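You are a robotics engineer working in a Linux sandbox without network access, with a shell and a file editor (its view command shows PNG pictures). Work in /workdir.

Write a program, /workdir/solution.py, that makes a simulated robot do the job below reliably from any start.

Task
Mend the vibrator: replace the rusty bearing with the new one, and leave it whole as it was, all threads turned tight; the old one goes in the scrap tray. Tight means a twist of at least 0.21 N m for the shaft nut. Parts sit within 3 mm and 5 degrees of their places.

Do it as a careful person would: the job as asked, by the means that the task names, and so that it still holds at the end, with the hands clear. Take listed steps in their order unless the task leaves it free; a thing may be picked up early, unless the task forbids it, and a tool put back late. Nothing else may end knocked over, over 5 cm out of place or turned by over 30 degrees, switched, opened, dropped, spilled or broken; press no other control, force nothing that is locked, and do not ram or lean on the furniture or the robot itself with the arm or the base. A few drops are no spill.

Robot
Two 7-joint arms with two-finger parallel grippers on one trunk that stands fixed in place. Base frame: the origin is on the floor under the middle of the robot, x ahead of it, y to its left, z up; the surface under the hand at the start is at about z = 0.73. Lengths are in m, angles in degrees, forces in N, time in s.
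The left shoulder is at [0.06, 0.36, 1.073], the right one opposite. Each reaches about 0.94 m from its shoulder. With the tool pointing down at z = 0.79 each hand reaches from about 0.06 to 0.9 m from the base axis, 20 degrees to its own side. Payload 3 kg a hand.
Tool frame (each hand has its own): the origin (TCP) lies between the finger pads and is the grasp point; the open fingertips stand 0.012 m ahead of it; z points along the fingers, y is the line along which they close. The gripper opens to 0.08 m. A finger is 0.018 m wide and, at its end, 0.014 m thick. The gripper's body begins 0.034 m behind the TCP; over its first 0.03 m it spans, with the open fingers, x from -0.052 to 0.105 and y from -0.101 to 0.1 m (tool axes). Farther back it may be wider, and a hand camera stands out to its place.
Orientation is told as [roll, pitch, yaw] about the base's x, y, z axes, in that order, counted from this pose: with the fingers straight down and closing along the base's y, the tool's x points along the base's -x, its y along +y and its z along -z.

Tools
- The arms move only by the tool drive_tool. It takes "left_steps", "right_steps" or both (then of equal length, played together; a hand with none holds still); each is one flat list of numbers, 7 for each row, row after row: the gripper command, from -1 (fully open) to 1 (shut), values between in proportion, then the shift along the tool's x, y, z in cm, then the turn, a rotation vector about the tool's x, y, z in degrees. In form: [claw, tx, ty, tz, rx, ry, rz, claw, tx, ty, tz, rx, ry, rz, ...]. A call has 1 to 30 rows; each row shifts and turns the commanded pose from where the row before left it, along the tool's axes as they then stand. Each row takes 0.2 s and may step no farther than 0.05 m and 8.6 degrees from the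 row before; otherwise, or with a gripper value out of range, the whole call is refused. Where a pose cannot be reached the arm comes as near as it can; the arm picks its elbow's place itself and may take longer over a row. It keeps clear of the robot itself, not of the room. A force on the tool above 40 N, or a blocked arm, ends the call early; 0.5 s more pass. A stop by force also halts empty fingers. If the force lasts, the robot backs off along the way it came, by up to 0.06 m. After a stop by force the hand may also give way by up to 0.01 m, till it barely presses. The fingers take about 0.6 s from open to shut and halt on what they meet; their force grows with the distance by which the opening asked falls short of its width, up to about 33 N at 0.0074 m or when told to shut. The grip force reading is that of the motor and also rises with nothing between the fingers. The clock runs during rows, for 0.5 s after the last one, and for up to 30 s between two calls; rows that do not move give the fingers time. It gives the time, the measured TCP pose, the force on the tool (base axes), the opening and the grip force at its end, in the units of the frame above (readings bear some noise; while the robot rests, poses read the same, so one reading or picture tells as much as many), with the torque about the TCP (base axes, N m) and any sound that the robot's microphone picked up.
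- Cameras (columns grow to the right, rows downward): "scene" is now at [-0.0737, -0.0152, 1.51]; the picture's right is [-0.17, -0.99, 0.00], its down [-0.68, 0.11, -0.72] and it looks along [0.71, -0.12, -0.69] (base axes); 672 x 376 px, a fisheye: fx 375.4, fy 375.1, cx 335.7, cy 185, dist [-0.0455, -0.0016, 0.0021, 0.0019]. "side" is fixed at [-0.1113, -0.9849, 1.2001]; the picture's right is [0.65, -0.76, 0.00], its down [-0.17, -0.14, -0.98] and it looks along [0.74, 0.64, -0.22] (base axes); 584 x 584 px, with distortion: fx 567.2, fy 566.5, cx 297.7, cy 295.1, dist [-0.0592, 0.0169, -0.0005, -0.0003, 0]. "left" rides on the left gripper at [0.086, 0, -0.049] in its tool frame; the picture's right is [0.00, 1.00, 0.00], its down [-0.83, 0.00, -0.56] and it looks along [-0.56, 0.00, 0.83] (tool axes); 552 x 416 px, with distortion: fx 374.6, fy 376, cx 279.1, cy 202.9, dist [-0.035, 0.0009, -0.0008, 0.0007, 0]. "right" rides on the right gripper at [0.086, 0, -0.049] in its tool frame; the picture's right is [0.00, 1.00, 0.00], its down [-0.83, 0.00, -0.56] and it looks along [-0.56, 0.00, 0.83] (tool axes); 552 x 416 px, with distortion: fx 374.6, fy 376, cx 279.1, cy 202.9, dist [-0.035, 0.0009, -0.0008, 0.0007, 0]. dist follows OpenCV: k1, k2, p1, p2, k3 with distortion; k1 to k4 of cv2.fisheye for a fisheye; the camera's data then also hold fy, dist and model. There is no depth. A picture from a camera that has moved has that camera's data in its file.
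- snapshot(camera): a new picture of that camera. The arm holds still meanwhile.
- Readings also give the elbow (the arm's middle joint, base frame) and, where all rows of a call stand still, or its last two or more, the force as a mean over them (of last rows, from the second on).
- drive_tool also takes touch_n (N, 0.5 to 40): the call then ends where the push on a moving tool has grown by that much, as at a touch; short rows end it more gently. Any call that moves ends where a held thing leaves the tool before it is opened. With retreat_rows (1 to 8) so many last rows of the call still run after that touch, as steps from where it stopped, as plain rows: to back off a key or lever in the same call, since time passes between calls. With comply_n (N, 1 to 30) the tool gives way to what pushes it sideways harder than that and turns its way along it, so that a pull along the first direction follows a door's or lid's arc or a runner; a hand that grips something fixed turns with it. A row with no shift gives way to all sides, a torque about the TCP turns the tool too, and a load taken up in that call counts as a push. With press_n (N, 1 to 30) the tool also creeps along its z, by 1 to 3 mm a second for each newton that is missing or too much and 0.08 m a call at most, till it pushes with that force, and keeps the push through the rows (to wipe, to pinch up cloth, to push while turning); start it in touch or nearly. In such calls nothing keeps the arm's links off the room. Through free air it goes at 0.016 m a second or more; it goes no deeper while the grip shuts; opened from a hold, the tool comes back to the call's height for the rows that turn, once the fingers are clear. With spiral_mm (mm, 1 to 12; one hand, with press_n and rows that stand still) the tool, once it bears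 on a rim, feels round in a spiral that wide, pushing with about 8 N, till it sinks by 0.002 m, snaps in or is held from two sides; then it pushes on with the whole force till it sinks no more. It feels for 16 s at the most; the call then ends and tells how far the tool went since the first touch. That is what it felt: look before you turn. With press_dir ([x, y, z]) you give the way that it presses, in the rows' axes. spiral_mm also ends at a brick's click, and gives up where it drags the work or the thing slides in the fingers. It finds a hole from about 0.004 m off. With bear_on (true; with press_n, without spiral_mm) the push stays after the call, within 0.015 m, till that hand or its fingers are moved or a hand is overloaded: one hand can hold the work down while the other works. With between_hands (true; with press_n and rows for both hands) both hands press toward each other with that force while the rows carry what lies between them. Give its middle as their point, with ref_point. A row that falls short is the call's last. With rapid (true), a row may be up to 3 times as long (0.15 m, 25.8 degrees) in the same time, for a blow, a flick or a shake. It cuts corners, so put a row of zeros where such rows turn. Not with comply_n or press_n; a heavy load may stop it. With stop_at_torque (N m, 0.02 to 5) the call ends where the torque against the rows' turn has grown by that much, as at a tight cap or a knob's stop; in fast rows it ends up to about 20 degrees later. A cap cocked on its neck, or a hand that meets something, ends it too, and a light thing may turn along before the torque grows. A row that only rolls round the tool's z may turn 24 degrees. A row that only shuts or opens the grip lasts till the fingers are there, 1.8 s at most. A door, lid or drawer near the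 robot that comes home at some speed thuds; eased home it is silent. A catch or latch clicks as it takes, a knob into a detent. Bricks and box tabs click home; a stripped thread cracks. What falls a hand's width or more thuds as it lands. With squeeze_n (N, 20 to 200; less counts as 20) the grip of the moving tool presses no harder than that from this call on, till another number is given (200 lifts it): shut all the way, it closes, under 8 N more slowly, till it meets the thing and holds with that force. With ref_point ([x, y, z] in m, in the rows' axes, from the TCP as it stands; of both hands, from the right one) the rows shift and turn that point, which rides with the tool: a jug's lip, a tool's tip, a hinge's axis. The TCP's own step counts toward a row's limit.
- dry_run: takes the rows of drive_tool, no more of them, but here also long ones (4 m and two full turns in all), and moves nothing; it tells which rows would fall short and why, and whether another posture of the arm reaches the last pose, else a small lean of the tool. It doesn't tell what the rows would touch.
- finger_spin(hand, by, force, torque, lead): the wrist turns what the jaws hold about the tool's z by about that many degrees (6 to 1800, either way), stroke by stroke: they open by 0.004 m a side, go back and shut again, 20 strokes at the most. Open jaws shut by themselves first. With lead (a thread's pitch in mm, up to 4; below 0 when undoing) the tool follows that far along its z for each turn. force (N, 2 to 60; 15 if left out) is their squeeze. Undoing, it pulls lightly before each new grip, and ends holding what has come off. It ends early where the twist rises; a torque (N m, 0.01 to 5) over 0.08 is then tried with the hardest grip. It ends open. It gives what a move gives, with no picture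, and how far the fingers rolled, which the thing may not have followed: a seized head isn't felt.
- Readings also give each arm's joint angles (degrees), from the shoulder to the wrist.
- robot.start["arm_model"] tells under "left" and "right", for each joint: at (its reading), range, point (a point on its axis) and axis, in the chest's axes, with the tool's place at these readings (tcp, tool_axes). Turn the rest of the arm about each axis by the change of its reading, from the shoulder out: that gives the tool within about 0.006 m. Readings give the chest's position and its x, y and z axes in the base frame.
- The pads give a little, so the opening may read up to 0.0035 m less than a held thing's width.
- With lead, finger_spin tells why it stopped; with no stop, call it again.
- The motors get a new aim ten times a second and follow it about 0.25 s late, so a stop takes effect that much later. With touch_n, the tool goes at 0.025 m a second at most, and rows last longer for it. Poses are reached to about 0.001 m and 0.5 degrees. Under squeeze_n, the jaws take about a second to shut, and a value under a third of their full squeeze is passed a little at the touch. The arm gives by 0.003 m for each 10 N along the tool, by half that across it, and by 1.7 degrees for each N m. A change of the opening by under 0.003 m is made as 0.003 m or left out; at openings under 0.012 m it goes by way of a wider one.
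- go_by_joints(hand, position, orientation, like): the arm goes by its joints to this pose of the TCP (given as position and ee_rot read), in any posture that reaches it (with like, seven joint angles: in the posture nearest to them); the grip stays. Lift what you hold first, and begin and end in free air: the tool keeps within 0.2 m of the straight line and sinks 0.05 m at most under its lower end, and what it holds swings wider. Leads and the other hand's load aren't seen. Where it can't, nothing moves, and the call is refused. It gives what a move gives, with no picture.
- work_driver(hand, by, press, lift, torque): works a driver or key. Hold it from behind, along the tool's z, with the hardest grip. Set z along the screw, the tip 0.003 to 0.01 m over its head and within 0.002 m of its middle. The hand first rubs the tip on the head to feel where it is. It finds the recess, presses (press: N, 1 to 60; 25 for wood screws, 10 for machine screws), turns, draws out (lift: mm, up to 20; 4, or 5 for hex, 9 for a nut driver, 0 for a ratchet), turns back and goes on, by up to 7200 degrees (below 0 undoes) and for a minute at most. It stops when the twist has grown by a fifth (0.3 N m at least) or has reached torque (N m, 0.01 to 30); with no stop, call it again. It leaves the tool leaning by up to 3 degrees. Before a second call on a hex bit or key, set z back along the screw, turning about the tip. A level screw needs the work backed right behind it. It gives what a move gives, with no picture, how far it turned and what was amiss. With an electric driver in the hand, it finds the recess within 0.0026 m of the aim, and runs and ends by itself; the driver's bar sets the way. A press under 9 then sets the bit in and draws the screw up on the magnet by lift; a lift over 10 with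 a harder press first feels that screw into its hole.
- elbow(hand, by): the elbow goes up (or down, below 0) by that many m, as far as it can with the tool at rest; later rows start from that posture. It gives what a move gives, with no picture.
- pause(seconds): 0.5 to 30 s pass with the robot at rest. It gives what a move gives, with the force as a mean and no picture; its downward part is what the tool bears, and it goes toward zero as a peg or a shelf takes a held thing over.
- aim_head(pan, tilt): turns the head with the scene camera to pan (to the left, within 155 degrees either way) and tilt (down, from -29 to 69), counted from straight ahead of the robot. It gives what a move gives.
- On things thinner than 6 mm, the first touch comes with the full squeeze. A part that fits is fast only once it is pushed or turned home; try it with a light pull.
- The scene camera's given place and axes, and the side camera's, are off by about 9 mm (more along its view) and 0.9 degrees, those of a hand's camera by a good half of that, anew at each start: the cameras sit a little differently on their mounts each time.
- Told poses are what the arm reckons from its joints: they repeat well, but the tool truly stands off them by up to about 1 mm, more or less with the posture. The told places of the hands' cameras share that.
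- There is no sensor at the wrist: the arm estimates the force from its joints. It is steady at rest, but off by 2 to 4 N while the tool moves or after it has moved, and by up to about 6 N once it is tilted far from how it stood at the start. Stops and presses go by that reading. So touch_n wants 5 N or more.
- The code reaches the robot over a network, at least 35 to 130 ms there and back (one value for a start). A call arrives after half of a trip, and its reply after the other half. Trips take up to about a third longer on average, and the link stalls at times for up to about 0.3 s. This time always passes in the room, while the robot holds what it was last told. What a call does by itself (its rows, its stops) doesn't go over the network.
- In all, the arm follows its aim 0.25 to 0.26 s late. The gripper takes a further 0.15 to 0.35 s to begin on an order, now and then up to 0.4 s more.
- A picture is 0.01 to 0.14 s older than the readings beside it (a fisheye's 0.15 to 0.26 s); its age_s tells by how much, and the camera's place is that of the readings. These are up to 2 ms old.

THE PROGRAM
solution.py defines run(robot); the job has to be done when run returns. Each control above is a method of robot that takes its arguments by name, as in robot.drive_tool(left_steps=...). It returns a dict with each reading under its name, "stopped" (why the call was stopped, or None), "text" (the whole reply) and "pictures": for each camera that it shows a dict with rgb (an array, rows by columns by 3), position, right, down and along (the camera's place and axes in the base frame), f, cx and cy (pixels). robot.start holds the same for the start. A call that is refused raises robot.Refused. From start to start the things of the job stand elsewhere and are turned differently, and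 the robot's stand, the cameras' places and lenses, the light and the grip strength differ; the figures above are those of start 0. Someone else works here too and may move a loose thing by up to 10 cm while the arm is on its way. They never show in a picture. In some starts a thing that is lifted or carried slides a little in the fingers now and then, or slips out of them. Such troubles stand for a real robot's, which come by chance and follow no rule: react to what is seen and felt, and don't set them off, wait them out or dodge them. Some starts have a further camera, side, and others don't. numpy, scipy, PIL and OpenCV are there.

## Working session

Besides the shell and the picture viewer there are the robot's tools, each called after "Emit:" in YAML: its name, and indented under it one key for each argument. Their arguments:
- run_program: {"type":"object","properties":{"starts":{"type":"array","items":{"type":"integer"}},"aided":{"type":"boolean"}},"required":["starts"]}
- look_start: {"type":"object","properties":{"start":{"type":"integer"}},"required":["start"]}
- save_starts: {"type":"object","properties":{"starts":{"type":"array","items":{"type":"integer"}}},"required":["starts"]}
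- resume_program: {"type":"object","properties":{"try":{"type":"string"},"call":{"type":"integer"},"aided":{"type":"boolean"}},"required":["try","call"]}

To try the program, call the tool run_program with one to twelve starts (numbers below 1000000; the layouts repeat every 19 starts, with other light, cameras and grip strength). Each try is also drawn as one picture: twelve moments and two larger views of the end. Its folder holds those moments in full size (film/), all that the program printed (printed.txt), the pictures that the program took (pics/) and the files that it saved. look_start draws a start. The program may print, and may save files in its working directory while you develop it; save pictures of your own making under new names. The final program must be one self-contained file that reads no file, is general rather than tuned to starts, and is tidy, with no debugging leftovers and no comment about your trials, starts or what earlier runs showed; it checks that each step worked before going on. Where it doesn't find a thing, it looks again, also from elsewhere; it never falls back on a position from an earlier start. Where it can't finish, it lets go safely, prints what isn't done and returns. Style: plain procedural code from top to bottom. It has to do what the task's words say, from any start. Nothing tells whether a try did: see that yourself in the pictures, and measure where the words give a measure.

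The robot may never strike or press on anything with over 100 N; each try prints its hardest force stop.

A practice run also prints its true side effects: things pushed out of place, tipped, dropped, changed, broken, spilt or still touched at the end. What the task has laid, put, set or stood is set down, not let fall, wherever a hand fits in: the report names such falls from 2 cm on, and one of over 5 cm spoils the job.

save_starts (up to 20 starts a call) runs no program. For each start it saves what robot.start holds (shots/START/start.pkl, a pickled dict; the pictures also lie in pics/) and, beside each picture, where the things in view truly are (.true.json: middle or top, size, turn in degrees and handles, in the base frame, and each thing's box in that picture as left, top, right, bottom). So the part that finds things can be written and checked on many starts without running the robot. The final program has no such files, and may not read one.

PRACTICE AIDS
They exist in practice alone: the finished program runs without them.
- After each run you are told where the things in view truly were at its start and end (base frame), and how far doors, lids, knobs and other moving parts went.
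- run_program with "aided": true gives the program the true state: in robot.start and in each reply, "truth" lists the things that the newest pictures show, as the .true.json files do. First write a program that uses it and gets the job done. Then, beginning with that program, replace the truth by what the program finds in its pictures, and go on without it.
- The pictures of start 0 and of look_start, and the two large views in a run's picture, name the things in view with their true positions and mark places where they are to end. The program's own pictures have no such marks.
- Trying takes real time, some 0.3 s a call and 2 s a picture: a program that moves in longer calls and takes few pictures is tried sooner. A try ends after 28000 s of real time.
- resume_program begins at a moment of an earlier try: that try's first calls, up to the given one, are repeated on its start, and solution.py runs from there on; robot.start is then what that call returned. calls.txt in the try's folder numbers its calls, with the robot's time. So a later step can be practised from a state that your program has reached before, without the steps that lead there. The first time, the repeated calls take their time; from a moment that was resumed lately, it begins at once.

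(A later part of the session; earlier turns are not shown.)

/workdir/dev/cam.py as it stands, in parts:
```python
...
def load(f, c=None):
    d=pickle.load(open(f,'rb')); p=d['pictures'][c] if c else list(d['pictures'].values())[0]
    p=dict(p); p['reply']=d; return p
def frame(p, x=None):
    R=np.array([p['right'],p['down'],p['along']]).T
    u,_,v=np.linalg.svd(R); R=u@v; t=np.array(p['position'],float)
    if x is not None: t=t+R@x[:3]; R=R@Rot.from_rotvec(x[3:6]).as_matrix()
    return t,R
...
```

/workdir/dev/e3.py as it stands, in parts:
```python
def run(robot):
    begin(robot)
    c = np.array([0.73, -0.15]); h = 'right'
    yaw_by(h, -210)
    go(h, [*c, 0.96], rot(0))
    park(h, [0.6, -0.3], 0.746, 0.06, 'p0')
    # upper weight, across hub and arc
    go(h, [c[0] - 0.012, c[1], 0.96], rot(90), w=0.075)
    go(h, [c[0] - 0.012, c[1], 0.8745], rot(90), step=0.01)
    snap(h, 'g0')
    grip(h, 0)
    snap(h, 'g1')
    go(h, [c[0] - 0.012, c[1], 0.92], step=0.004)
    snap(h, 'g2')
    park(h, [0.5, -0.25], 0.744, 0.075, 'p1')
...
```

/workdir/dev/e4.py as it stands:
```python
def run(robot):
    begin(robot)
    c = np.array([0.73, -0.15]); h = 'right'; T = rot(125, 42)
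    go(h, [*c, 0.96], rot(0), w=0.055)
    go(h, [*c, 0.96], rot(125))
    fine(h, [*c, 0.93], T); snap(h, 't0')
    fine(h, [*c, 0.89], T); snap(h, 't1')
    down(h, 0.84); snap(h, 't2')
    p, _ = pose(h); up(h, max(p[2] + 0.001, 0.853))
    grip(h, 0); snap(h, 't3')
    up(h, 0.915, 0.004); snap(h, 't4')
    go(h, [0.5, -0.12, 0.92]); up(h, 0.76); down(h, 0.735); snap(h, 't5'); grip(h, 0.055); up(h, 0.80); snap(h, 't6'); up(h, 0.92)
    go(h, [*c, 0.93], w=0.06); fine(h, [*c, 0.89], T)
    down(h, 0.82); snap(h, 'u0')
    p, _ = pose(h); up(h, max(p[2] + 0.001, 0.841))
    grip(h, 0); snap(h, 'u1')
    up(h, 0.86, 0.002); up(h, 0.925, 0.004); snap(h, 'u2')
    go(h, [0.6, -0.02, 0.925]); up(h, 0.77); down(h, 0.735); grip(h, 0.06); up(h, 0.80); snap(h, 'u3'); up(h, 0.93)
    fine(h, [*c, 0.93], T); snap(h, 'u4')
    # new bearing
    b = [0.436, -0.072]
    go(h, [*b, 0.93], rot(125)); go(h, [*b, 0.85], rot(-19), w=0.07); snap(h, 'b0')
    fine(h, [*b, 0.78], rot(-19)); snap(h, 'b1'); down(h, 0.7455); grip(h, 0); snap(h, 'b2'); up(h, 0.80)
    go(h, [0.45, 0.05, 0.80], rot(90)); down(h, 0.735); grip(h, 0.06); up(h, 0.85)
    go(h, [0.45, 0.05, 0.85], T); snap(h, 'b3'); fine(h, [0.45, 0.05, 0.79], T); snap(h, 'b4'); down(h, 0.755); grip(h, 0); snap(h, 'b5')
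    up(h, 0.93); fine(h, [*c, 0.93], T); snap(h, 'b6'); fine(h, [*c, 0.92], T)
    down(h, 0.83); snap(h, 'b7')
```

View /tmp/m.png

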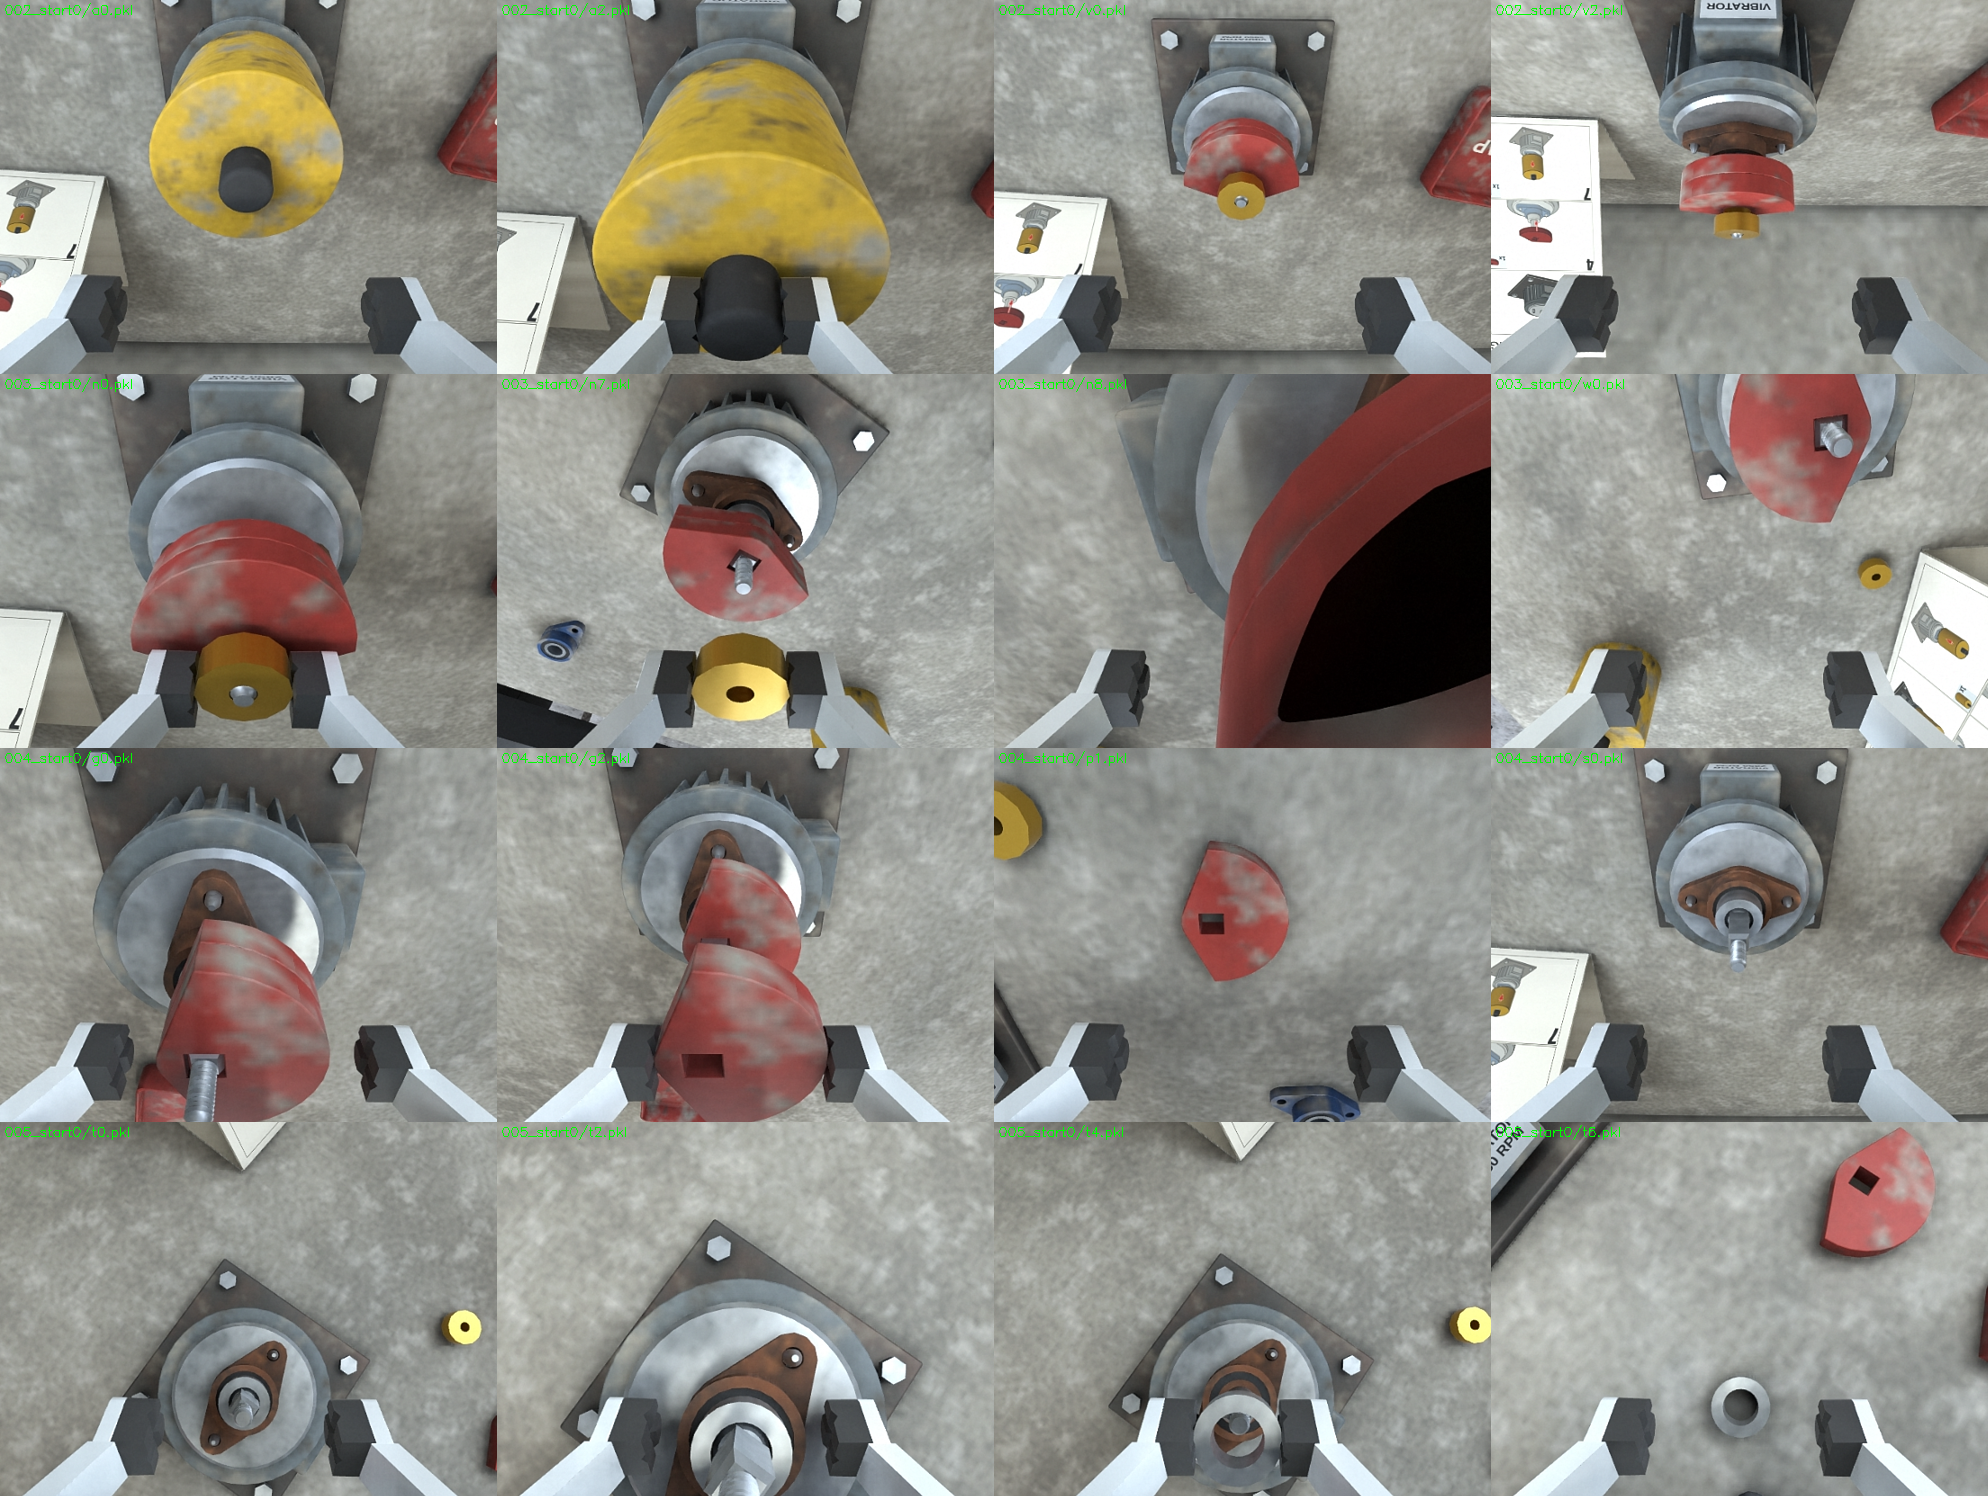

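View /tmp/m2.png

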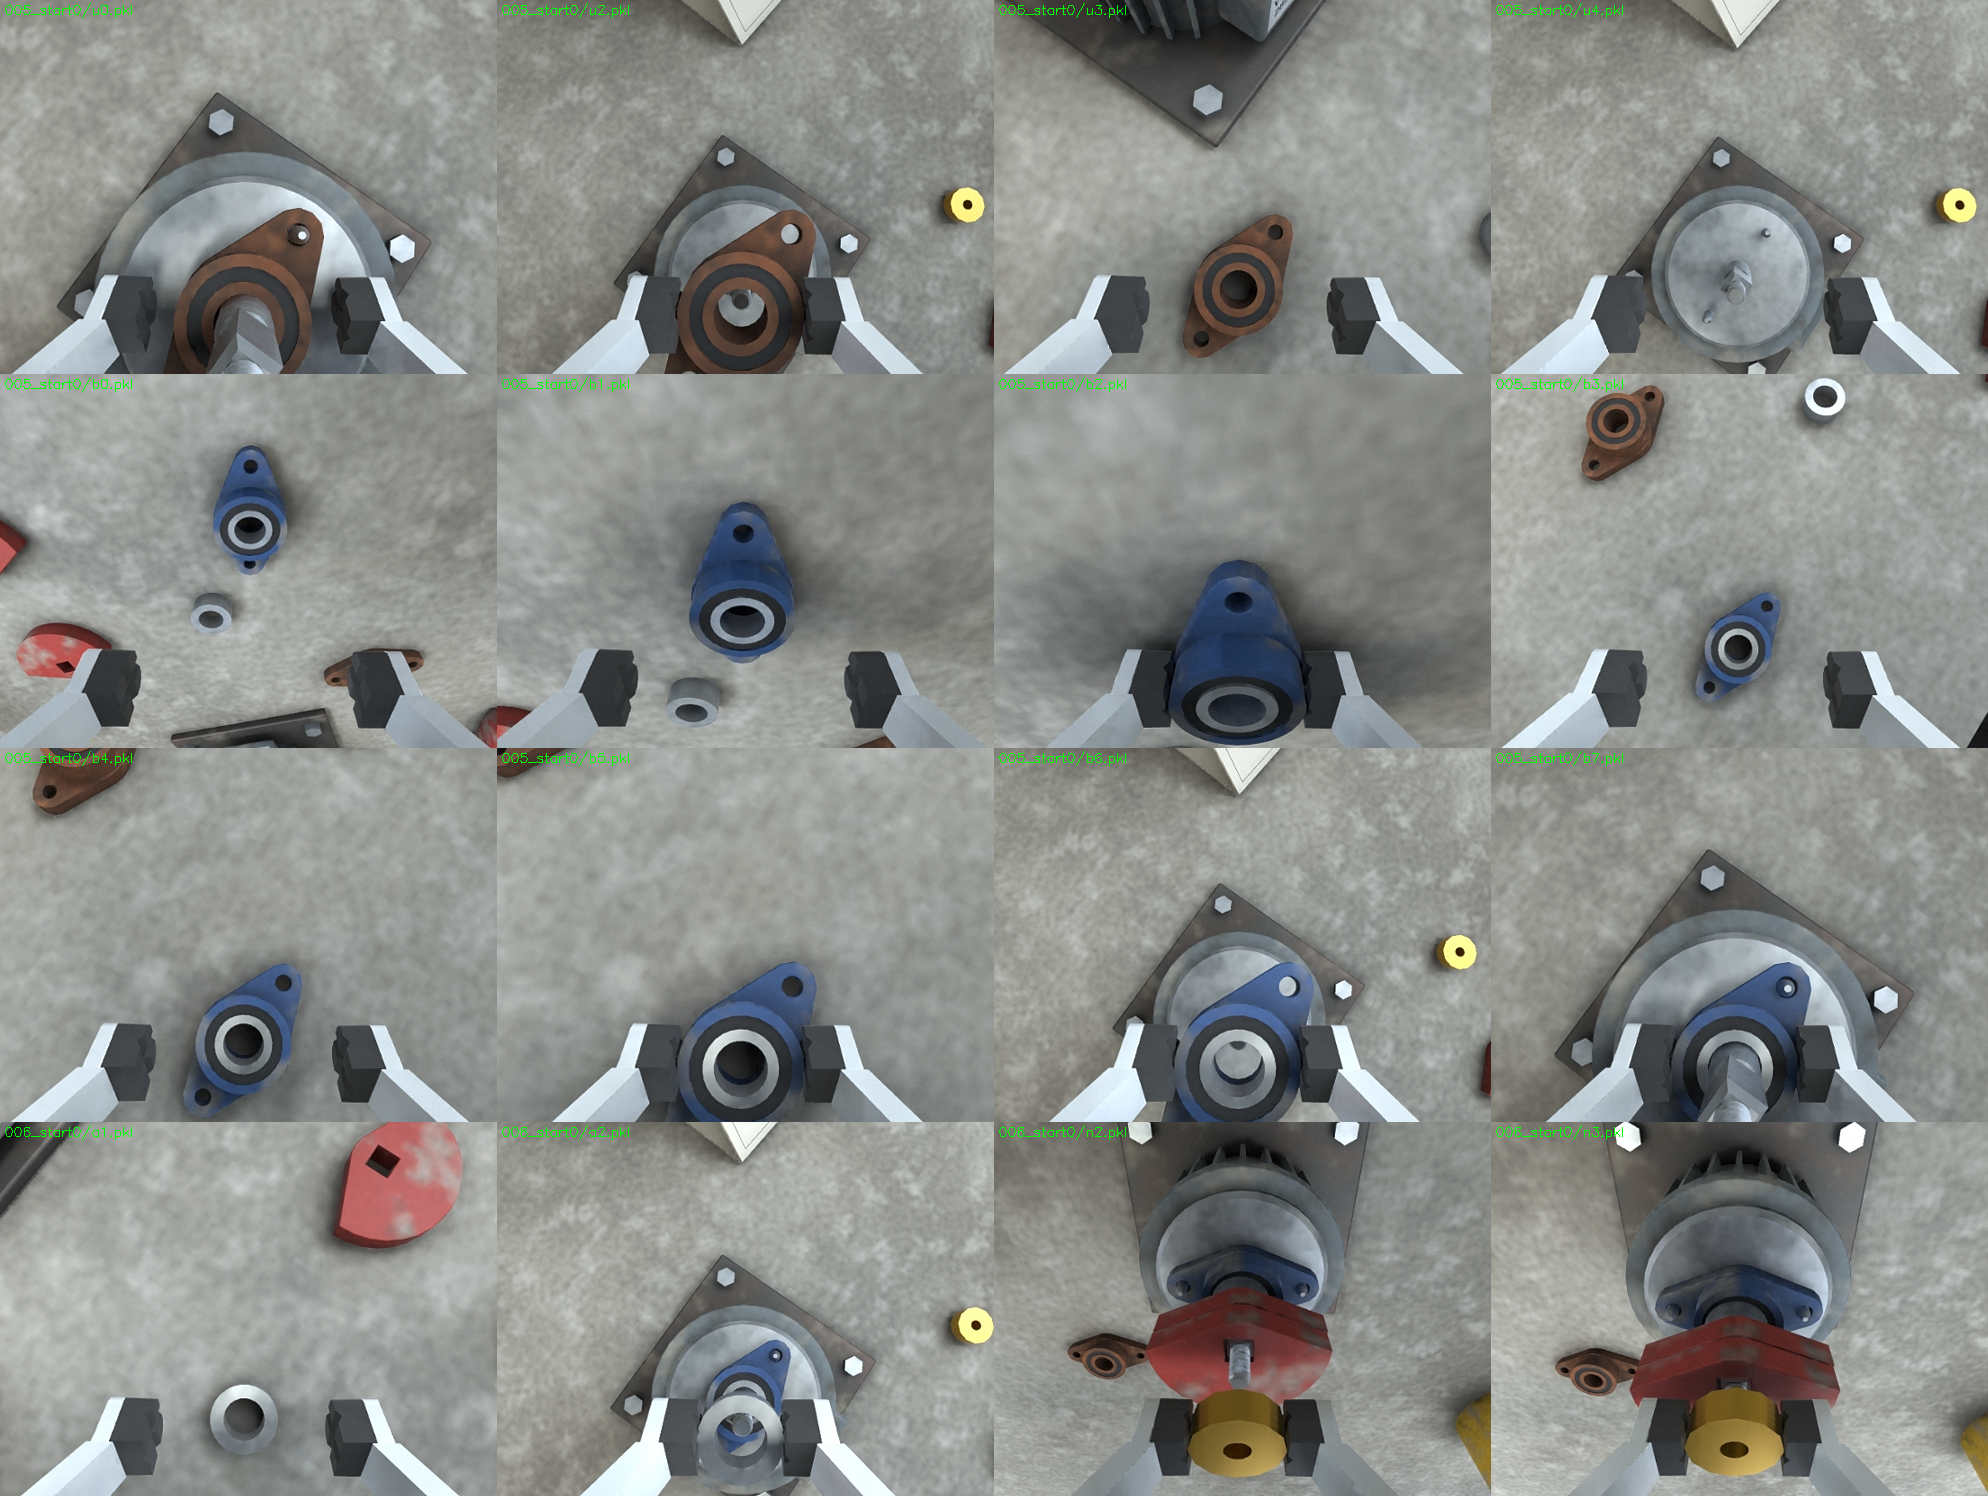

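```bash
cd /workdir; python - <<'E'
import json,glob,pickle,numpy as np
for i in range(19):
    T={}
    for f in glob.glob(f'shots/{i}/pics/*.true.json'):
        for t in json.load(open(f))['things']: T[t['name']]=t
    s=pickle.load(open(f'shots/{i}/start.pkl','rb'))
    o=[]
    for n,t in T.items():
        o.append(f"{n[:6]} {t.get('centre',t.get('top'))} y{t.get('yaw')}"+(f" {t['size']}" if n=='leaflet' and i==0 else ''))
    p=s['pictures']
    print(i,sorted(o),s['head pan, tilt'],[ (c,round(p[c]['f']),round(p[c]['cy'])) for c in p if c in('left','right')], 'side' in p)
print(s.keys()); print(s['arm_model']['right'])
print({k:v for k,v in p['scene'].items() if k!='rgb'})
E
ls runs/005_start0 runs/005_start0/pics | head -60; grep -n -i -B1 -A3 "dry\|would" runs/004_start0/printed.txt | head -30; tail -30 runs/006_start0/calls.txt | cut -c1-220
```

```text
0 ['new be [0.436, -0.072, 0.74] y-19.0', 'scrap  [0.778, 0.143, 0.734] y-102.0', 'weight [0.73, -0.15, 0.867] y-90.0'] [-9.6, 43.7] [('right', 375, 203), ('left', 375, 203)] True
1 ['new be [0.78, 0.12, 0.74] y162.0', 'scrap  [0.753, 0.285, 0.734] y-86.0', 'weight [0.73, 0.0, 0.867] y-90.0'] [-10.8, 40.8] [('right', 375, 203), ('left', 375, 203)] True
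2 ['new be [0.627, 0.072, 0.74] y32.0', 'scrap  [0.827, 0.173, 0.734] y-60.0', 'weight [0.78, -0.1, 0.867] y-90.0'] [0.8, 47.7] [('right', 375, 203), ('left', 375, 203)] True
3 ['new be [0.567, 0.204, 0.74] y-171.0', 'scrap  [0.725, 0.236, 0.734] y-51.0', 'weight [0.68, -0.05, 0.867] y-90.0'] [26.8, 24.1] [('right', 375, 203), ('left', 375, 203)] True
4 ['new be [0.586, 0.316, 0.74] y173.0', 'scrap  [0.922, 0.176, 0.734] y-68.0', 'weight [0.68, 0.0, 0.867] y-90.0'] [19.9, 53.1] [('right', 375, 203), ('left', 375, 203)] True
5 ['new be [0.58, -0.027, 0.74] y153.0', 'scrap  [0.765, 0.1, 0.745] y-102.0', 'weight [0.68, -0.2, 0.867] y-90.0'] [-23.8, 48.4] [('right', 375, 203), ('left', 375, 203)] True
6 ['new be [0.553, 0.088, 0.74] y-109.0', 'scrap  [0.917, 0.103, 0.734] y-51.0', 'weight [0.68, -0.1, 0.867] y-90.0'] [-26.3, 39.6] [('right', 375, 203), ('left', 375, 203)] True
7 ['new be [0.594, -0.046, 0.74] y163.0', 'scrap  [0.726, 0.136, 0.734] y-43.0', 'weight [0.78, -0.1, 0.867] y-90.0'] [22.3, 46.8] [('right', 375, 203), ('left', 375, 203)] True
8 ['new be [0.528, 0.04, 0.74] y17.0', 'scrap  [0.842, 0.034, 0.734] y-70.0', 'weight [0.68, -0.1, 0.867] y-90.0'] [3.3, 36.7] [('right', 375, 203), ('left', 375, 203)] True
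9 ['new be [0.472, 0.048, 0.74] y107.0', 'scrap  [0.75, 0.217, 0.745] y-65.0', 'weight [0.68, -0.05, 0.867] y-90.0'] [1.2, 47.7] [('right', 375, 203), ('left', 375, 203)] True
10 ['new be [0.689, 0.102, 0.74] y103.0', 'scrap  [0.835, 0.18, 0.734] y-73.0', 'weight [0.68, -0.05, 0.867] y-90.0'] [28.3, 21.6] [('right', 375, 203), ('left', 375, 203)] True
11 ['new be [0.611, 0.043, 0.74] y107.0', 'scrap  [0.822, 0.12, 0.734] y-110.0', 'weight [0.68, -0.15, 0.867] y-90.0'] [-0.5, 46.1] [('right', 375, 203), ('left', 375, 203)] True
12 ['new be [0.619, 0.141, 0.74] y-24.0', 'scrap  [0.903, 0.249, 0.734] y-109.0', 'weight [0.73, 0.0, 0.867] y-90.0'] [4.9, 50.4] [('right', 375, 203), ('left', 375, 203)] True
13 ['new be [0.526, -0.157, 0.74] y171.0', 'scrap  [0.756, 0.135, 0.734] y8.0', 'weight [0.68, -0.1, 0.867] y-90.0'] [-0.1, 46.0] [('right', 375, 203), ('left', 375, 203)] True
14 ['new be [0.626, 0.087, 0.74] y-18.0', 'scrap  [0.78, 0.068, 0.734] y-89.0', 'weight [0.73, -0.15, 0.867] y-90.0'] [-11.0, 48.0] [('right', 375, 203), ('left', 375, 203)] True
15 ['new be [0.602, -0.069, 0.74] y98.0', 'scrap  [0.772, 0.102, 0.734] y-66.0', 'weight [0.68, -0.2, 0.867] y-90.0'] [-6.4, 45.7] [('right', 375, 203), ('left', 375, 203)] True
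16 ['new be [0.463, 0.017, 0.74] y-23.0', 'scrap  [0.801, 0.123, 0.734] y85.0', 'weight [0.68, -0.1, 0.867] y-90.0'] [3.2, 49.0] [('right', 375, 203), ('left', 375, 203)] True
17 ['leafle [0.879, -0.207, 0.863] y-74.0', 'new be [0.549, 0.228, 0.74] y84.0', 'scrap  [0.94, 0.226, 0.734] y-87.0', 'weight [0.68, 0.1, 0.867] y-90.0'] [12.4, 41.8] [('right', 375, 203), ('left', 375, 203)] True
18 ['new be [0.55, 0.001, 0.74] y73.0', 'scrap  [0.753, 0.132, 0.734] y-23.0', 'weight [0.68, -0.05, 0.867] y-90.0'] [-3.3, 47.0] [('right', 375, 203), ('left', 375, 203)] True
dict_keys(['stopped', 'text', 'time_s', 'left_position', 'left_ee_rot', 'left_wrist_force', 'left_moment', 'left_opening', 'left_gripper_force', 'left_joint angles', 'left_elbow', 'right_position', 'right_ee_rot', 'right_wrist_force', 'right_moment', 'right_opening', 'right_gripper_force', 'right_joint angles', 'right_elbow', 'chest position', 'chest axes', 'head pan, tilt', 'pictures', 'arm_model'])
{'at': [3.51, -7.89, 3.28, 119.24, 0.46, 68.67, 6.55], 'range': [[-164.0, 164.0], [-99.0, 99.0], [-164.0, 164.0], [6.0, 174.0], [-164.0, 164.0], [-33.0, 179.0], [-209.0, 119.0]], 'point': [[0.06, -0.36, 0.0], [0.06, -0.36, 0.0], [0.0167, -0.3627, 0.313], [0.0978, -0.353, 0.3243], [0.4829, -0.3078, 0.2613], [0.4829, -0.3078, 0.2613], [0.5702, -0.2978, 0.1543]], 'axis': [[0.0, 0.0, 1.0], [-0.0612, 0.9981, 0.0], [-0.1371, -0.0084, 0.9905], [-0.1176, 0.993, -0.0078], [0.9252, 0.1067, -0.3642], [-0.1148, 0.9934, -0.0004], [-0.0005, -0.0005, -1.0]], 'slides': [False, False, False, False, False, False, False], 'tcp': [0.5702, -0.2978, 0.0543], 'tool_axes': [[-1.0, -0.0006, 0.0005], [-0.0006, 1.0, -0.0005], [-0.0005, -0.0005, -1.0]]}
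{'position': array([-0.0727, -0.0052,  1.5015]), 'right': array([-0.0571, -0.9984,  0.    ]), 'down': array([-0.7304,  0.0418, -0.6817]), 'along': array([ 0.6806, -0.039 , -0.7316]), 'f': 375.4, 'cx': 335.7, 'cy': 185.0, 'fy': 375.1, 'dist': array([-0.0455, -0.0016,  0.0021,  0.0019]), 'model': 'fisheye', 'age_s': 0.23}
runs/005_start0:
b0.pkl
b1.pkl
b2.pkl
b3.pkl
b4.pkl
b5.pkl
b6.pkl
b7.pkl
calls.txt
film
film.png
pics
printed.txt
solution.py
t0.pkl
t1.pkl
t2.pkl
t3.pkl
t4.pkl
t5.pkl
t6.pkl
u0.pkl
u1.pkl
u2.pkl
u3.pkl
u4.pkl

runs/005_start0/pics:
111_right.json
111_right.png
116_right.json
116_right.png
119_right.json
119_right.png
122_right.json
122_right.png
124_right.json
124_right.png
128_right.json
128_right.png
132_right.json
132_right.png
140_right.json
140_right.png
144_right.json
144_right.png
147_right.json
147_right.png
153_right.json
153_right.png
160_right.json
160_right.png
163_right.json
163_right.png
168_right.json
168_right.png
171_right.json
171_right.png
179_right.json
214 493.2 s drive_tool
215 495.0 s drive_tool
216 495.1 s snapshot
217 496.9 s drive_tool
218 499.1 s drive_tool
219 500.1 s drive_tool
220 501.1 s drive_tool
221 501.2 s snapshot
222 504.6 s drive_tool
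223 504.7 s snapshot
224 506.1 s drive_tool
225 506.2 s snapshot
226 508.0 s drive_tool
227 509.2 s drive_tool
228 509.3 s snapshot
229 511.1 s drive_tool
230 512.7 s drive_tool
231 513.6 s drive_tool
232 514.6 s drive_tool
233 514.7 s snapshot
234 517.9 s drive_tool
235 519.7 s drive_tool
236 519.8 s snapshot
237 521.6 s drive_tool
238 524.8 s drive_tool
239 525.8 s drive_tool
240 526.8 s drive_tool
241 526.9 s snapshot
242 529.2 s drive_tool
243 529.3 s snapshot
```

```bash
mkdir -p /workdir/src; cd /workdir/src; cat > a_vision.py <<'E'
"""Replace the rusty bearing of the vibrator motor and put the motor together again.

Lengths are in m and angles in degrees, in the base frame. A part's pose is (p, R): p lies on the
axis of its bore, in its underside. A tool orientation is (yaw, pitch), with the yaw counted on
through whole turns so that the wrist is never wound past its stops.
"""
import re

import cv2
import numpy as np
from scipy.optimize import least_squares
from scipy.spatial.transform import Rotation

S = {}
TABLE = 0.73
UP = np.array([0.0, 0.0, 1.0])


# ---------------------------------------------------------------- geometry and part models

def turn(vector):
    return Rotation.from_rotvec(vector, degrees=True).as_matrix()


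def level(yaw):
    return turn([0, 0, yaw])


def tool_axes(yaw, pitch):
    return level(yaw) @ turn([0, pitch, 0]) @ np.diag([-1.0, 1.0, -1.0])


def yaw_of(R):
    return np.degrees(np.arctan2(R[1, 0] - R[0, 1], R[0, 0] + R[1, 1]))


def tilt_of(R):
    return np.degrees(np.arccos(np.clip(R[2, 2], -1, 1)))


def wrap(angle, period=360):
    return (angle + period / 2) % period - period / 2


def circle(radius, x=0.0, corners=64, start=0.0):
    a = np.radians(start) + np.arange(corners) * 2 * np.pi / corners
    return np.c_[x + radius * np.cos(a), radius * np.sin(a)]


def box(length, width):
    return np.array([[1, 1], [-1, 1], [-1, -1], [1, -1]]) * [length / 2, width / 2]


def hull(*outlines):
    return cv2.convexHull(np.vstack(outlines).astype(np.float32))[:, 0].astype(float)


def along_outline(outline, z, spacing):
    """Evenly spaced points of a closed outline at height z, and their tangents."""
    closed = np.vstack([outline, outline[:1]])
    side = np.diff(closed, axis=0)
    ends = np.r_[0, np.cumsum(np.linalg.norm(side, axis=1))]
    count = max(12, int(ends[-1] / spacing))
    s = (np.arange(count) + 0.5) * ends[-1] / count
    i = np.searchsorted(ends, s) - 1
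    tangent = side[i] / np.diff(ends)[i, None]
    points = closed[i] + tangent * (s - ends[i])[:, None]
    return np.c_[points, np.full(count, z)], np.c_[tangent, np.zeros(count)]


def model(layers, period, hue=None):
    """A part made of layers (outline, from z, to z); a layer that goes down is a hole.

    period is the turn after which the part looks the same (0: round), hue its range of hues.
    """
    radius = max(np.linalg.norm(outline, axis=1).max() for outline, _, _ in layers)
    cell = radius / 100
    heights = np.zeros((205, 205), np.float32)
    edges = []
    for outline, z0, z1 in layers:
        cv2.fillPoly(heights, [np.round((outline / cell + 102) * 16).astype(np.int32)], z1, shift=4)
        edges += [along_outline(outline, z, radius / 20) + (z == max(z0, z1),) for z in {z0, z1}]
    rows, columns = np.nonzero(heights[::8, ::8])
    face = np.c_[(columns * 8 - 102) * cell, (rows * 8 - 102) * cell, heights[rows * 8, columns * 8]]
    return dict(radius=radius, height=float(heights.max()), heights=heights, period=period, hue=hue,
                face=face[::len(face) // 40], points=np.vstack([e[0] for e in edges]),
                tangents=np.vstack([e[1] for e in edges]),
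                upper=np.concatenate([np.full(len(e[0]), e[2]) for e in edges]))


HALF_MOON = hull(circle(0.038)[circle(0.038)[:, 0] > -1e-6], circle(0.015))
WEIGHT = model([(HALF_MOON, 0, 0.012), (box(0.0122, 0.0122), 0.012, 0)], 360, (-20, 12))
BEARING = [(hull(circle(0.021), circle(0.009, 0.031), circle(0.009, -0.031)), 0, 0.008),
           (circle(0.0039, 0.031), 0.008, 0), (circle(0.0039, -0.031), 0.008, 0),
           (circle(0.020), 0.008, 0.020), (circle(0.0165), 0.020, 0.020),
           (circle(0.0118), 0.020, 0.020), (circle(0.0085), 0.020, 0)]
PARTS = {
    'cover': model([(circle(0.051), 0, 0.092), (circle(0.013), 0.092, 0.113)], 0, (32, 68)),
    'nut': model([(circle(0.0148), 0, 0.016), (circle(0.00425), 0.016, 0)], 0, (28, 68)),
    'upper weight': WEIGHT,
    'lower weight': WEIGHT,
    'spacer': model([(circle(0.014), 0, 0.012), (circle(0.0085), 0.012, 0)], 0),
    'old bearing': model(BEARING, 180, (8, 36)),
    'new bearing': model(BEARING, 180, (195, 245)),
    'tray': model([(box(0.16, 0.12), 0, 0.03), (box(0.148, 0.108), 0.03, 0.004)], 180, (-20, 12)),
    'shaft': model([(circle(0.008), 0, 0.056), (circle(0.004), 0.056, 0.074)], 0),
}


# ---------------------------------------------------------------- cameras

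def make_view(reply, camera):
    """A picture with its camera's place, corrected by what is known of the camera's mount."""
    view = dict(reply['pictures'][camera], camera=camera)
    u, _, v = np.linalg.svd(np.array([view['right'], view['down'], view['along']]).T)
    view['told'] = np.array(view['position'], float), u @ v
    view['eye'], view['axes'] = mounted(view, S['mount'][camera])
    view['image'] = view['rgb'].astype(np.float32)
    view['free'] = np.ones(view['rgb'].shape[:2], np.float32)
    if camera != 'scene':
        position, axes = view['tool'] = told_pose(reply, camera)
        for side in (-1, 1):
            for piece in FINGER:
                corners = (piece + [0, reply[camera + '_opening'] / 2, 0]) * [1, side, 1]
                outline = hull(project(view, position + corners @ axes.T))
                cv2.fillConvexPoly(view['free'], np.round(outline).astype(np.int32), 0)
    return view


def slab(*sections):
    return np.array([[x, y, z] for half, y0, y1, z in sections for x in (-half, half) for y in (y0, y1)])


FINGER = [slab((0.0095, -0.001, 0.0155, 0.013), (0.0095, -0.001, 0.016, -0.010)),
          slab((0.0105, 0.006, 0.016, -0.004), (0.0115, 0.012, 0.040, -0.034))]


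def told_pose(reply, hand):
    roll, pitch, yaw = reply[hand + '_ee_rot']
    axes = level(yaw) @ turn([0, pitch, 0]) @ turn([roll, 0, 0]) @ tool_axes(0, 0)
    return np.array(reply[hand + '_position'], float), axes


def mounted(view, mount):
    eye, axes = view['told']
    return eye + axes @ mount[:3], axes @ turn(mount[3:])


def project(view, points):
    x, y, z = np.moveaxis((points - view['eye']) @ view['axes'], -1, 0)
    a, b = x / np.maximum(z, 1e-4), y / np.maximum(z, 1e-4)
    r2 = a * a + b * b + 1e-12
    if view['model'] == 'fisheye':
        angle = np.arctan(np.sqrt(r2))
        gain = angle * np.polyval([*view['dist'][::-1], 1], angle ** 2) / np.sqrt(r2)
        a, b = a * gain, b * gain
    else:
        k1, k2, p1, p2, k3 = view['dist']
        r2 = np.minimum(r2, 2)
        gain = np.polyval([k3, k2, k1, 1], r2)
        a, b = (a * gain + 2 * p1 * a * b + p2 * (r2 + 2 * a * a),
                b * gain + 2 * p2 * a * b + p1 * (r2 + 2 * b * b))
    return np.stack([view['f'] * a + view['cx'], view['fy'] * b + view['cy']], -1)


def sample(image, pixels):
    return cv2.remap(image, np.clip(pixels, -9, 9999).astype(np.float32), None, cv2.INTER_LINEAR)


def from_above(view, corner, cell, shape, z):
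    """The picture laid onto the plane at height z (rows along x), and where it shows that plane."""
    x, y = np.meshgrid(corner[0] + np.arange(shape[0]) * cell, corner[1] + np.arange(shape[1]) * cell,
                       indexing='ij')
    pixels = project(view, np.stack([x, y, np.full(x.shape, z)], -1))
    return sample(view['image'], pixels), sample(view['free'], pixels) > 0.999


def has_hue(image, camera, hues):
    """Where an image shows a clear colour in this range, with the grey table taken as white."""
    hsv = cv2.cvtColor(image / S['white'][camera], cv2.COLOR_RGB2HSV)
    return ((hsv[..., 0] - hues[0]) % 360 < hues[1] - hues[0]) & (hsv[..., 1] > 0.24) & (hsv[..., 2] > 0.12)


def hidden(points, eye, name, pose):
    """Which points the part at this pose hides from the eye."""
    part = PARTS[name]
    start, goal = (points - pose[0]) @ pose[1], (eye - pose[0]) @ pose[1]
    way = (goal - start) / np.linalg.norm(goal - start, axis=1, keepdims=True)
    steps = np.geomspace(0.05 * part['radius'], 2 * (part['radius'] + part['height']), 50)
    ray = start[:, None] + way[:, None] * steps[:, None]
    top = sample(part['heights'], ray[..., :2] * 100 / part['radius'] + 102)
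    return ((ray[..., 2] < top - 0.0003) & (ray[..., 2] > 0)).any(1)


# ---------------------------------------------------------------- finding parts in a picture

def guesses(view, name, centre, reach):
    """The likeliest level poses of a part within reach of centre, by its colour and upper edges."""
    part, eye = PARTS[name], view['eye']
    plane = centre[2] + part['height'] * 0.7
    cell = max(part['radius'] / 40, min(eye[2] - plane, 0.9) / 300, 0.0008)
    half = reach + 1.5 * part['radius'] + 0.02
    corner, size = centre[:2] - half, int(2 * half / cell)
    image, seen = from_above(view, corner, cell, (size, size), plane)
    image = cv2.GaussianBlur(image, (0, 0), 0.7)
    slope = np.gradient(image, axis=0) + 1j * np.gradient(image, axis=1)
    edge = (slope ** 2).sum(2) / ((np.abs(slope) ** 2).sum(2) + 80)
    edge *= cv2.erode(seen.astype(np.uint8), np.ones((7, 7)))
    edge = cv2.GaussianBlur(edge.real, (0, 0), 1) + 1j * cv2.GaussianBlur(edge.imag, (0, 0), 1)
    paint = has_hue(image, view['camera'], part['hue']) & seen if part['hue'] else seen

    def look_up(grid, places, points):
        gain = (eye[2] - plane) / (eye[2] - centre[2] - points[:, 2])
        index = [np.clip((((places[:, k, None] + points[:, k] - eye[k]) * gain + eye[k] - corner[k]) / cell
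                          + 0.5).astype(int), 0, size - 1) for k in (0, 1)]
        return grid[index[0], index[1]]

    steps = np.arange(-reach, reach + cell, 1.5 * cell)
    places = np.stack(np.meshgrid(steps, steps), -1).reshape(-1, 2)
    places = centre[:2] + places[np.linalg.norm(places, axis=1) <= reach + cell]
    places = places[look_up(paint, places, part['face']).mean(1) > 0.15]
    upper = np.nonzero(part['upper'])[0][::3]
    best, best_yaw = np.full(len(places), -1.0), np.zeros(len(places))
    for yaw in np.arange(0, part['period'] or 1, 6):
        R = level(yaw)
        tangent = part['tangents'][upper] @ R.T @ [1, 1j, 0]
        score = -(look_up(edge, places, part['points'][upper] @ R.T) @ np.conj(tangent ** 2)).real / len(upper)
        score += 0.3 * look_up(paint, places, part['face'] @ R.T).mean(1)
        best_yaw[score > best] = yaw
        best = np.maximum(best, score)
    found = []
    while len(found) < 4 and len(best) and best.max() > 0:
        i = best.argmax()
        found.append((np.r_[places[i], centre[2]], level(best_yaw[i])))
        best[np.linalg.norm(places - places[i], axis=1) < 0.3 * part['radius']] = 0
    return found


def fit(view, name, pose, leeway, others=(), blur=3.0):
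    """Pull a part's edges onto those of the picture.

    leeway tells how far the pose may be off: shifts (mm) and turns along the base's axes.
    Returns the pose and how well the edges agree, from 0 to 1.
    """
    part, (p, R) = PARTS[name], pose
    unit = np.array(leeway, float) * np.repeat([0.001, np.pi / 180], 3)
    moved, middle = np.zeros(6), UP * part['height'] * 0.7
    offsets = np.arange(-16, 16.1, 0.5)
    for width in (blur, blur / 2, 1.0, 0.8):
        points = p + part['points'] @ R.T
        shown = ~hidden(points, view['eye'], name, (p, R))
        for other in others:
            shown &= ~hidden(points, view['eye'], *other)
        pixels = project(view, points)
        tangent = project(view, points + 1e-4 * part['tangents'] @ R.T) - pixels
        tangent /= np.linalg.norm(tangent, axis=1, keepdims=True) + 1e-12
        normal = tangent[:, ::-1] * [1, -1]
        shown &= sample(view['free'], pixels[:, None] + normal[:, None] * [[-3], [0], [3]]).min(1) > 0.999
        if shown.sum() < 25:
            return (p, R), 0.0
        points, pixels, tangent, normal = points[shown], pixels[shown], tangent[shown], normal[shown]
        line = pixels[:, None] + normal[:, None] * offsets[:, None]

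        def strength(way, other_way):
            step = sum(sample(view['image'], line + (k * other_way + way)[:, None])
                       - sample(view['image'], line + (k * other_way - way)[:, None]) for k in (-1, 0, 1))
            return np.linalg.norm(step, axis=2) / 3

        edge = np.maximum(strength(normal, tangent) - strength(tangent, normal), 0)
        edge *= sample(cv2.erode(view['free'], np.ones((5, 5))), line) > 0.999
        peak = np.zeros_like(edge)
        inner, before, after = edge[:, 1:-1], edge[:, :-2], edge[:, 2:]
        peak[:, 1:-1] = ((inner > before) & (inner >= after)) * inner ** 2 / (inner ** 2 + 15 ** 2)
        where = np.tile(offsets, (len(edge), 1))
        where[:, 1:-1] += 0.25 * np.clip((after - before) / np.maximum(2 * inner - before - after, 1e-6), -1, 1)
        pivot = p + R @ middle
        motions = [np.eye(3)[k] for k in range(3)] + [np.cross(np.eye(3)[k], points - pivot) for k in range(3)]
        slopes = np.stack([((project(view, points + 1e-5 * m) - pixels) * normal).sum(1) / 1e-5
                           for m in motions], 1) * unit
        step = np.zeros(6)
        for _ in range(8):
            pull = peak * np.exp(-0.5 * ((where - (slopes @ step)[:, None]) / width) ** 2)
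            trust = pull.sum(1) / (pull.sum(1) + 0.2)
            target = (pull * where).sum(1) / (pull.sum(1) + 1e-9)
            weighted = slopes.T * trust / (4 * width ** 2)
            step = np.linalg.solve(weighted @ slopes + np.eye(6), weighted @ target - moved)
        moved += step
        R = turn(np.degrees(step[3:] * unit[3:])) @ R
        p = pivot + step[:3] * unit[:3] - R @ middle
    agreement = (peak * np.exp(-0.5 * ((where - (slopes @ step)[:, None]) / 1.2) ** 2)).max(1)
    return (p, R), float(agreement.sum() / max(len(agreement), 0.3 * len(part['points'])))


def find(view, name, centre, reach, others=()):
    """The poses at which the picture shows this part standing level near centre, the best first."""
    leeway = [3, 3, 0, 0, 0, 4 if PARTS[name]['period'] else 0]
    fits = [fit(view, name, guess, leeway, others) for guess in guesses(view, name, np.array(centre), reach)]
    return sorted(fits, key=lambda f: -f[1])
E
cat > /workdir/dev/vt.py <<'E'
import sys,pickle,time,numpy as np,cv2
from PIL import Image
np.set_printoptions(precision=4, suppress=True, linewidth=170)
exec(open('/workdir/src/a_vision.py').read())
x=np.load('/workdir/dev/x0r.npy')
S['mount']={'right':np.r_[x[:3],np.degrees(x[3:6])],'scene':np.zeros(6),'left':np.zeros(6)}
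S['white']={c:np.float32([140,140,136]) for c in S['mount']}
def load(f):
    d=pickle.load(open(f,'rb')); c=list(d['pictures'])[0]; v=make_view(d,c); v['reply']=d; return v
def draw(v,items,sc=2,crop=None):
    im=cv2.resize(v['rgb'],None,fx=sc,fy=sc,interpolation=cv2.INTER_CUBIC).copy()
    cs,_=cv2.findContours(cv2.resize((v['free']<.5).astype(np.uint8),None,fx=sc,fy=sc),cv2.RETR_LIST,cv2.CHAIN_APPROX_NONE); cv2.drawContours(im,cs,-1,(255,0,255),1)
    for name,pose in items:
        P=pose[0]+PARTS[name]['points']@pose[1].T; P=P[~hidden(P,v['eye'],name,pose)]
        for u in project(v,P): cv2.circle(im,tuple(int(k) for k in np.round(((u+.5)*sc-.5)*16)),12,(0,255,0),-1,cv2.LINE_AA,4)
    return im
def sheet(ims,cols,out='/tmp/m.png'):
    h=max(i.shape[0] for i in ims); w=max(i.shape[1] for i in ims)
    W=np.zeros((h*((len(ims)+cols-1)//cols),w*cols,3),np.uint8)
    for i,im in enumerate(ims): W[h*(i//cols):h*(i//cols)+im.shape[0],w*(i%cols):w*(i%cols)+im.shape[1]]=im
    Image.fromarray(W).save(out)
def zoom(v,name,pose,px=480):
    u=project(v,pose[0]+PARTS[name]['points']@pose[1].T); lo=np.clip(u.min(0),0,[552,416]); hi=np.clip(u.max(0),0,[552,416]); c=(lo+hi)/2; sc=px/((hi-lo).max()+16)
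    M=np.array([[sc,0,px/2-c[0]*sc],[0,sc,px/2-c[1]*sc]]); im=cv2.warpAffine(v['rgb'],M,(px,px),flags=cv2.INTER_CUBIC)
    fm=cv2.warpAffine((v['free']<.5).astype(np.uint8),M,(px,px)); cs,_=cv2.findContours(fm,cv2.RETR_LIST,cv2.CHAIN_APPROX_NONE); cv2.drawContours(im,cs,-1,(255,0,255),1)
    P=pose[0]+PARTS[name]['points']@pose[1].T; P=P[~hidden(P,v['eye'],name,pose)]
    for q in project(v,P): cv2.circle(im,tuple(int(k) for k in np.round((M[:,:2]@q+M[:,2])*16)),14,(0,255,0),-1,cv2.LINE_AA,4)
    return im
E
cat > /tmp/t1.py <<'E'
exec(open('/workdir/dev/vt.py').read())
R_='/workdir/runs/'
ims=[]
for f,name,c,reach in [('002_start0/a0','cover',[.74,-.14,.81],.04),('002_start0/v0','nut',[.74,-.14,.873],.03),('002_start0/v0','upper weight',[.74,-.14,.861],.03),
   ('004_start0/p1','upper weight',[.55,-.2,.73],.13),('004_start0/p0','nut',[.55,-.25,.73],.13),('005_start0/t6','spacer',[.53,-.1,.73],.13),('005_start0/b0','spacer',[.53,-.1,.73],.13),
   ('005_start0/u3','old bearing',[.6,0,.73],.13),('005_start0/b0','new bearing',[.45,-.05,.73],.13),('005_start0/b4','new bearing',[.45,0,.73],.13),('005_start0/t0','old bearing',[.73,-.15,.817],.01),('005_start0/t1','spacer',[.73,-.15,.837],.01)]:
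    v=load(R_+f+'.pkl'); t=time.time(); r=find(v,name,c,reach); t=time.time()-t
    print(f,name,f'{t:.2f}s',[(p[0].round(4).tolist(),round(yaw_of(p[1]),1),round(q,2)) for p,q in r][:3])
    print('     ',[(t['name'],t['centre'],t['yaw']) for t in v['reply']['truth'] if name.split()[-1] in t['name']])
    ims.append(zoom(v,name,r[0][0]))
sheet(ims,4)
E
python /tmp/t1.py
```

```text
Traceback (most recent call last):
  File "/tmp/t1.py", line 7, in <module>
    v=load(R_+f+'.pkl'); t=time.time(); r=find(v,name,c,reach); t=time.time()-t
  File "<string>", line 9, in load
  File "<string>", line 121, in make_view
  File "<string>", line 139, in told_pose
KeyError: 'right_ee_rot'
```

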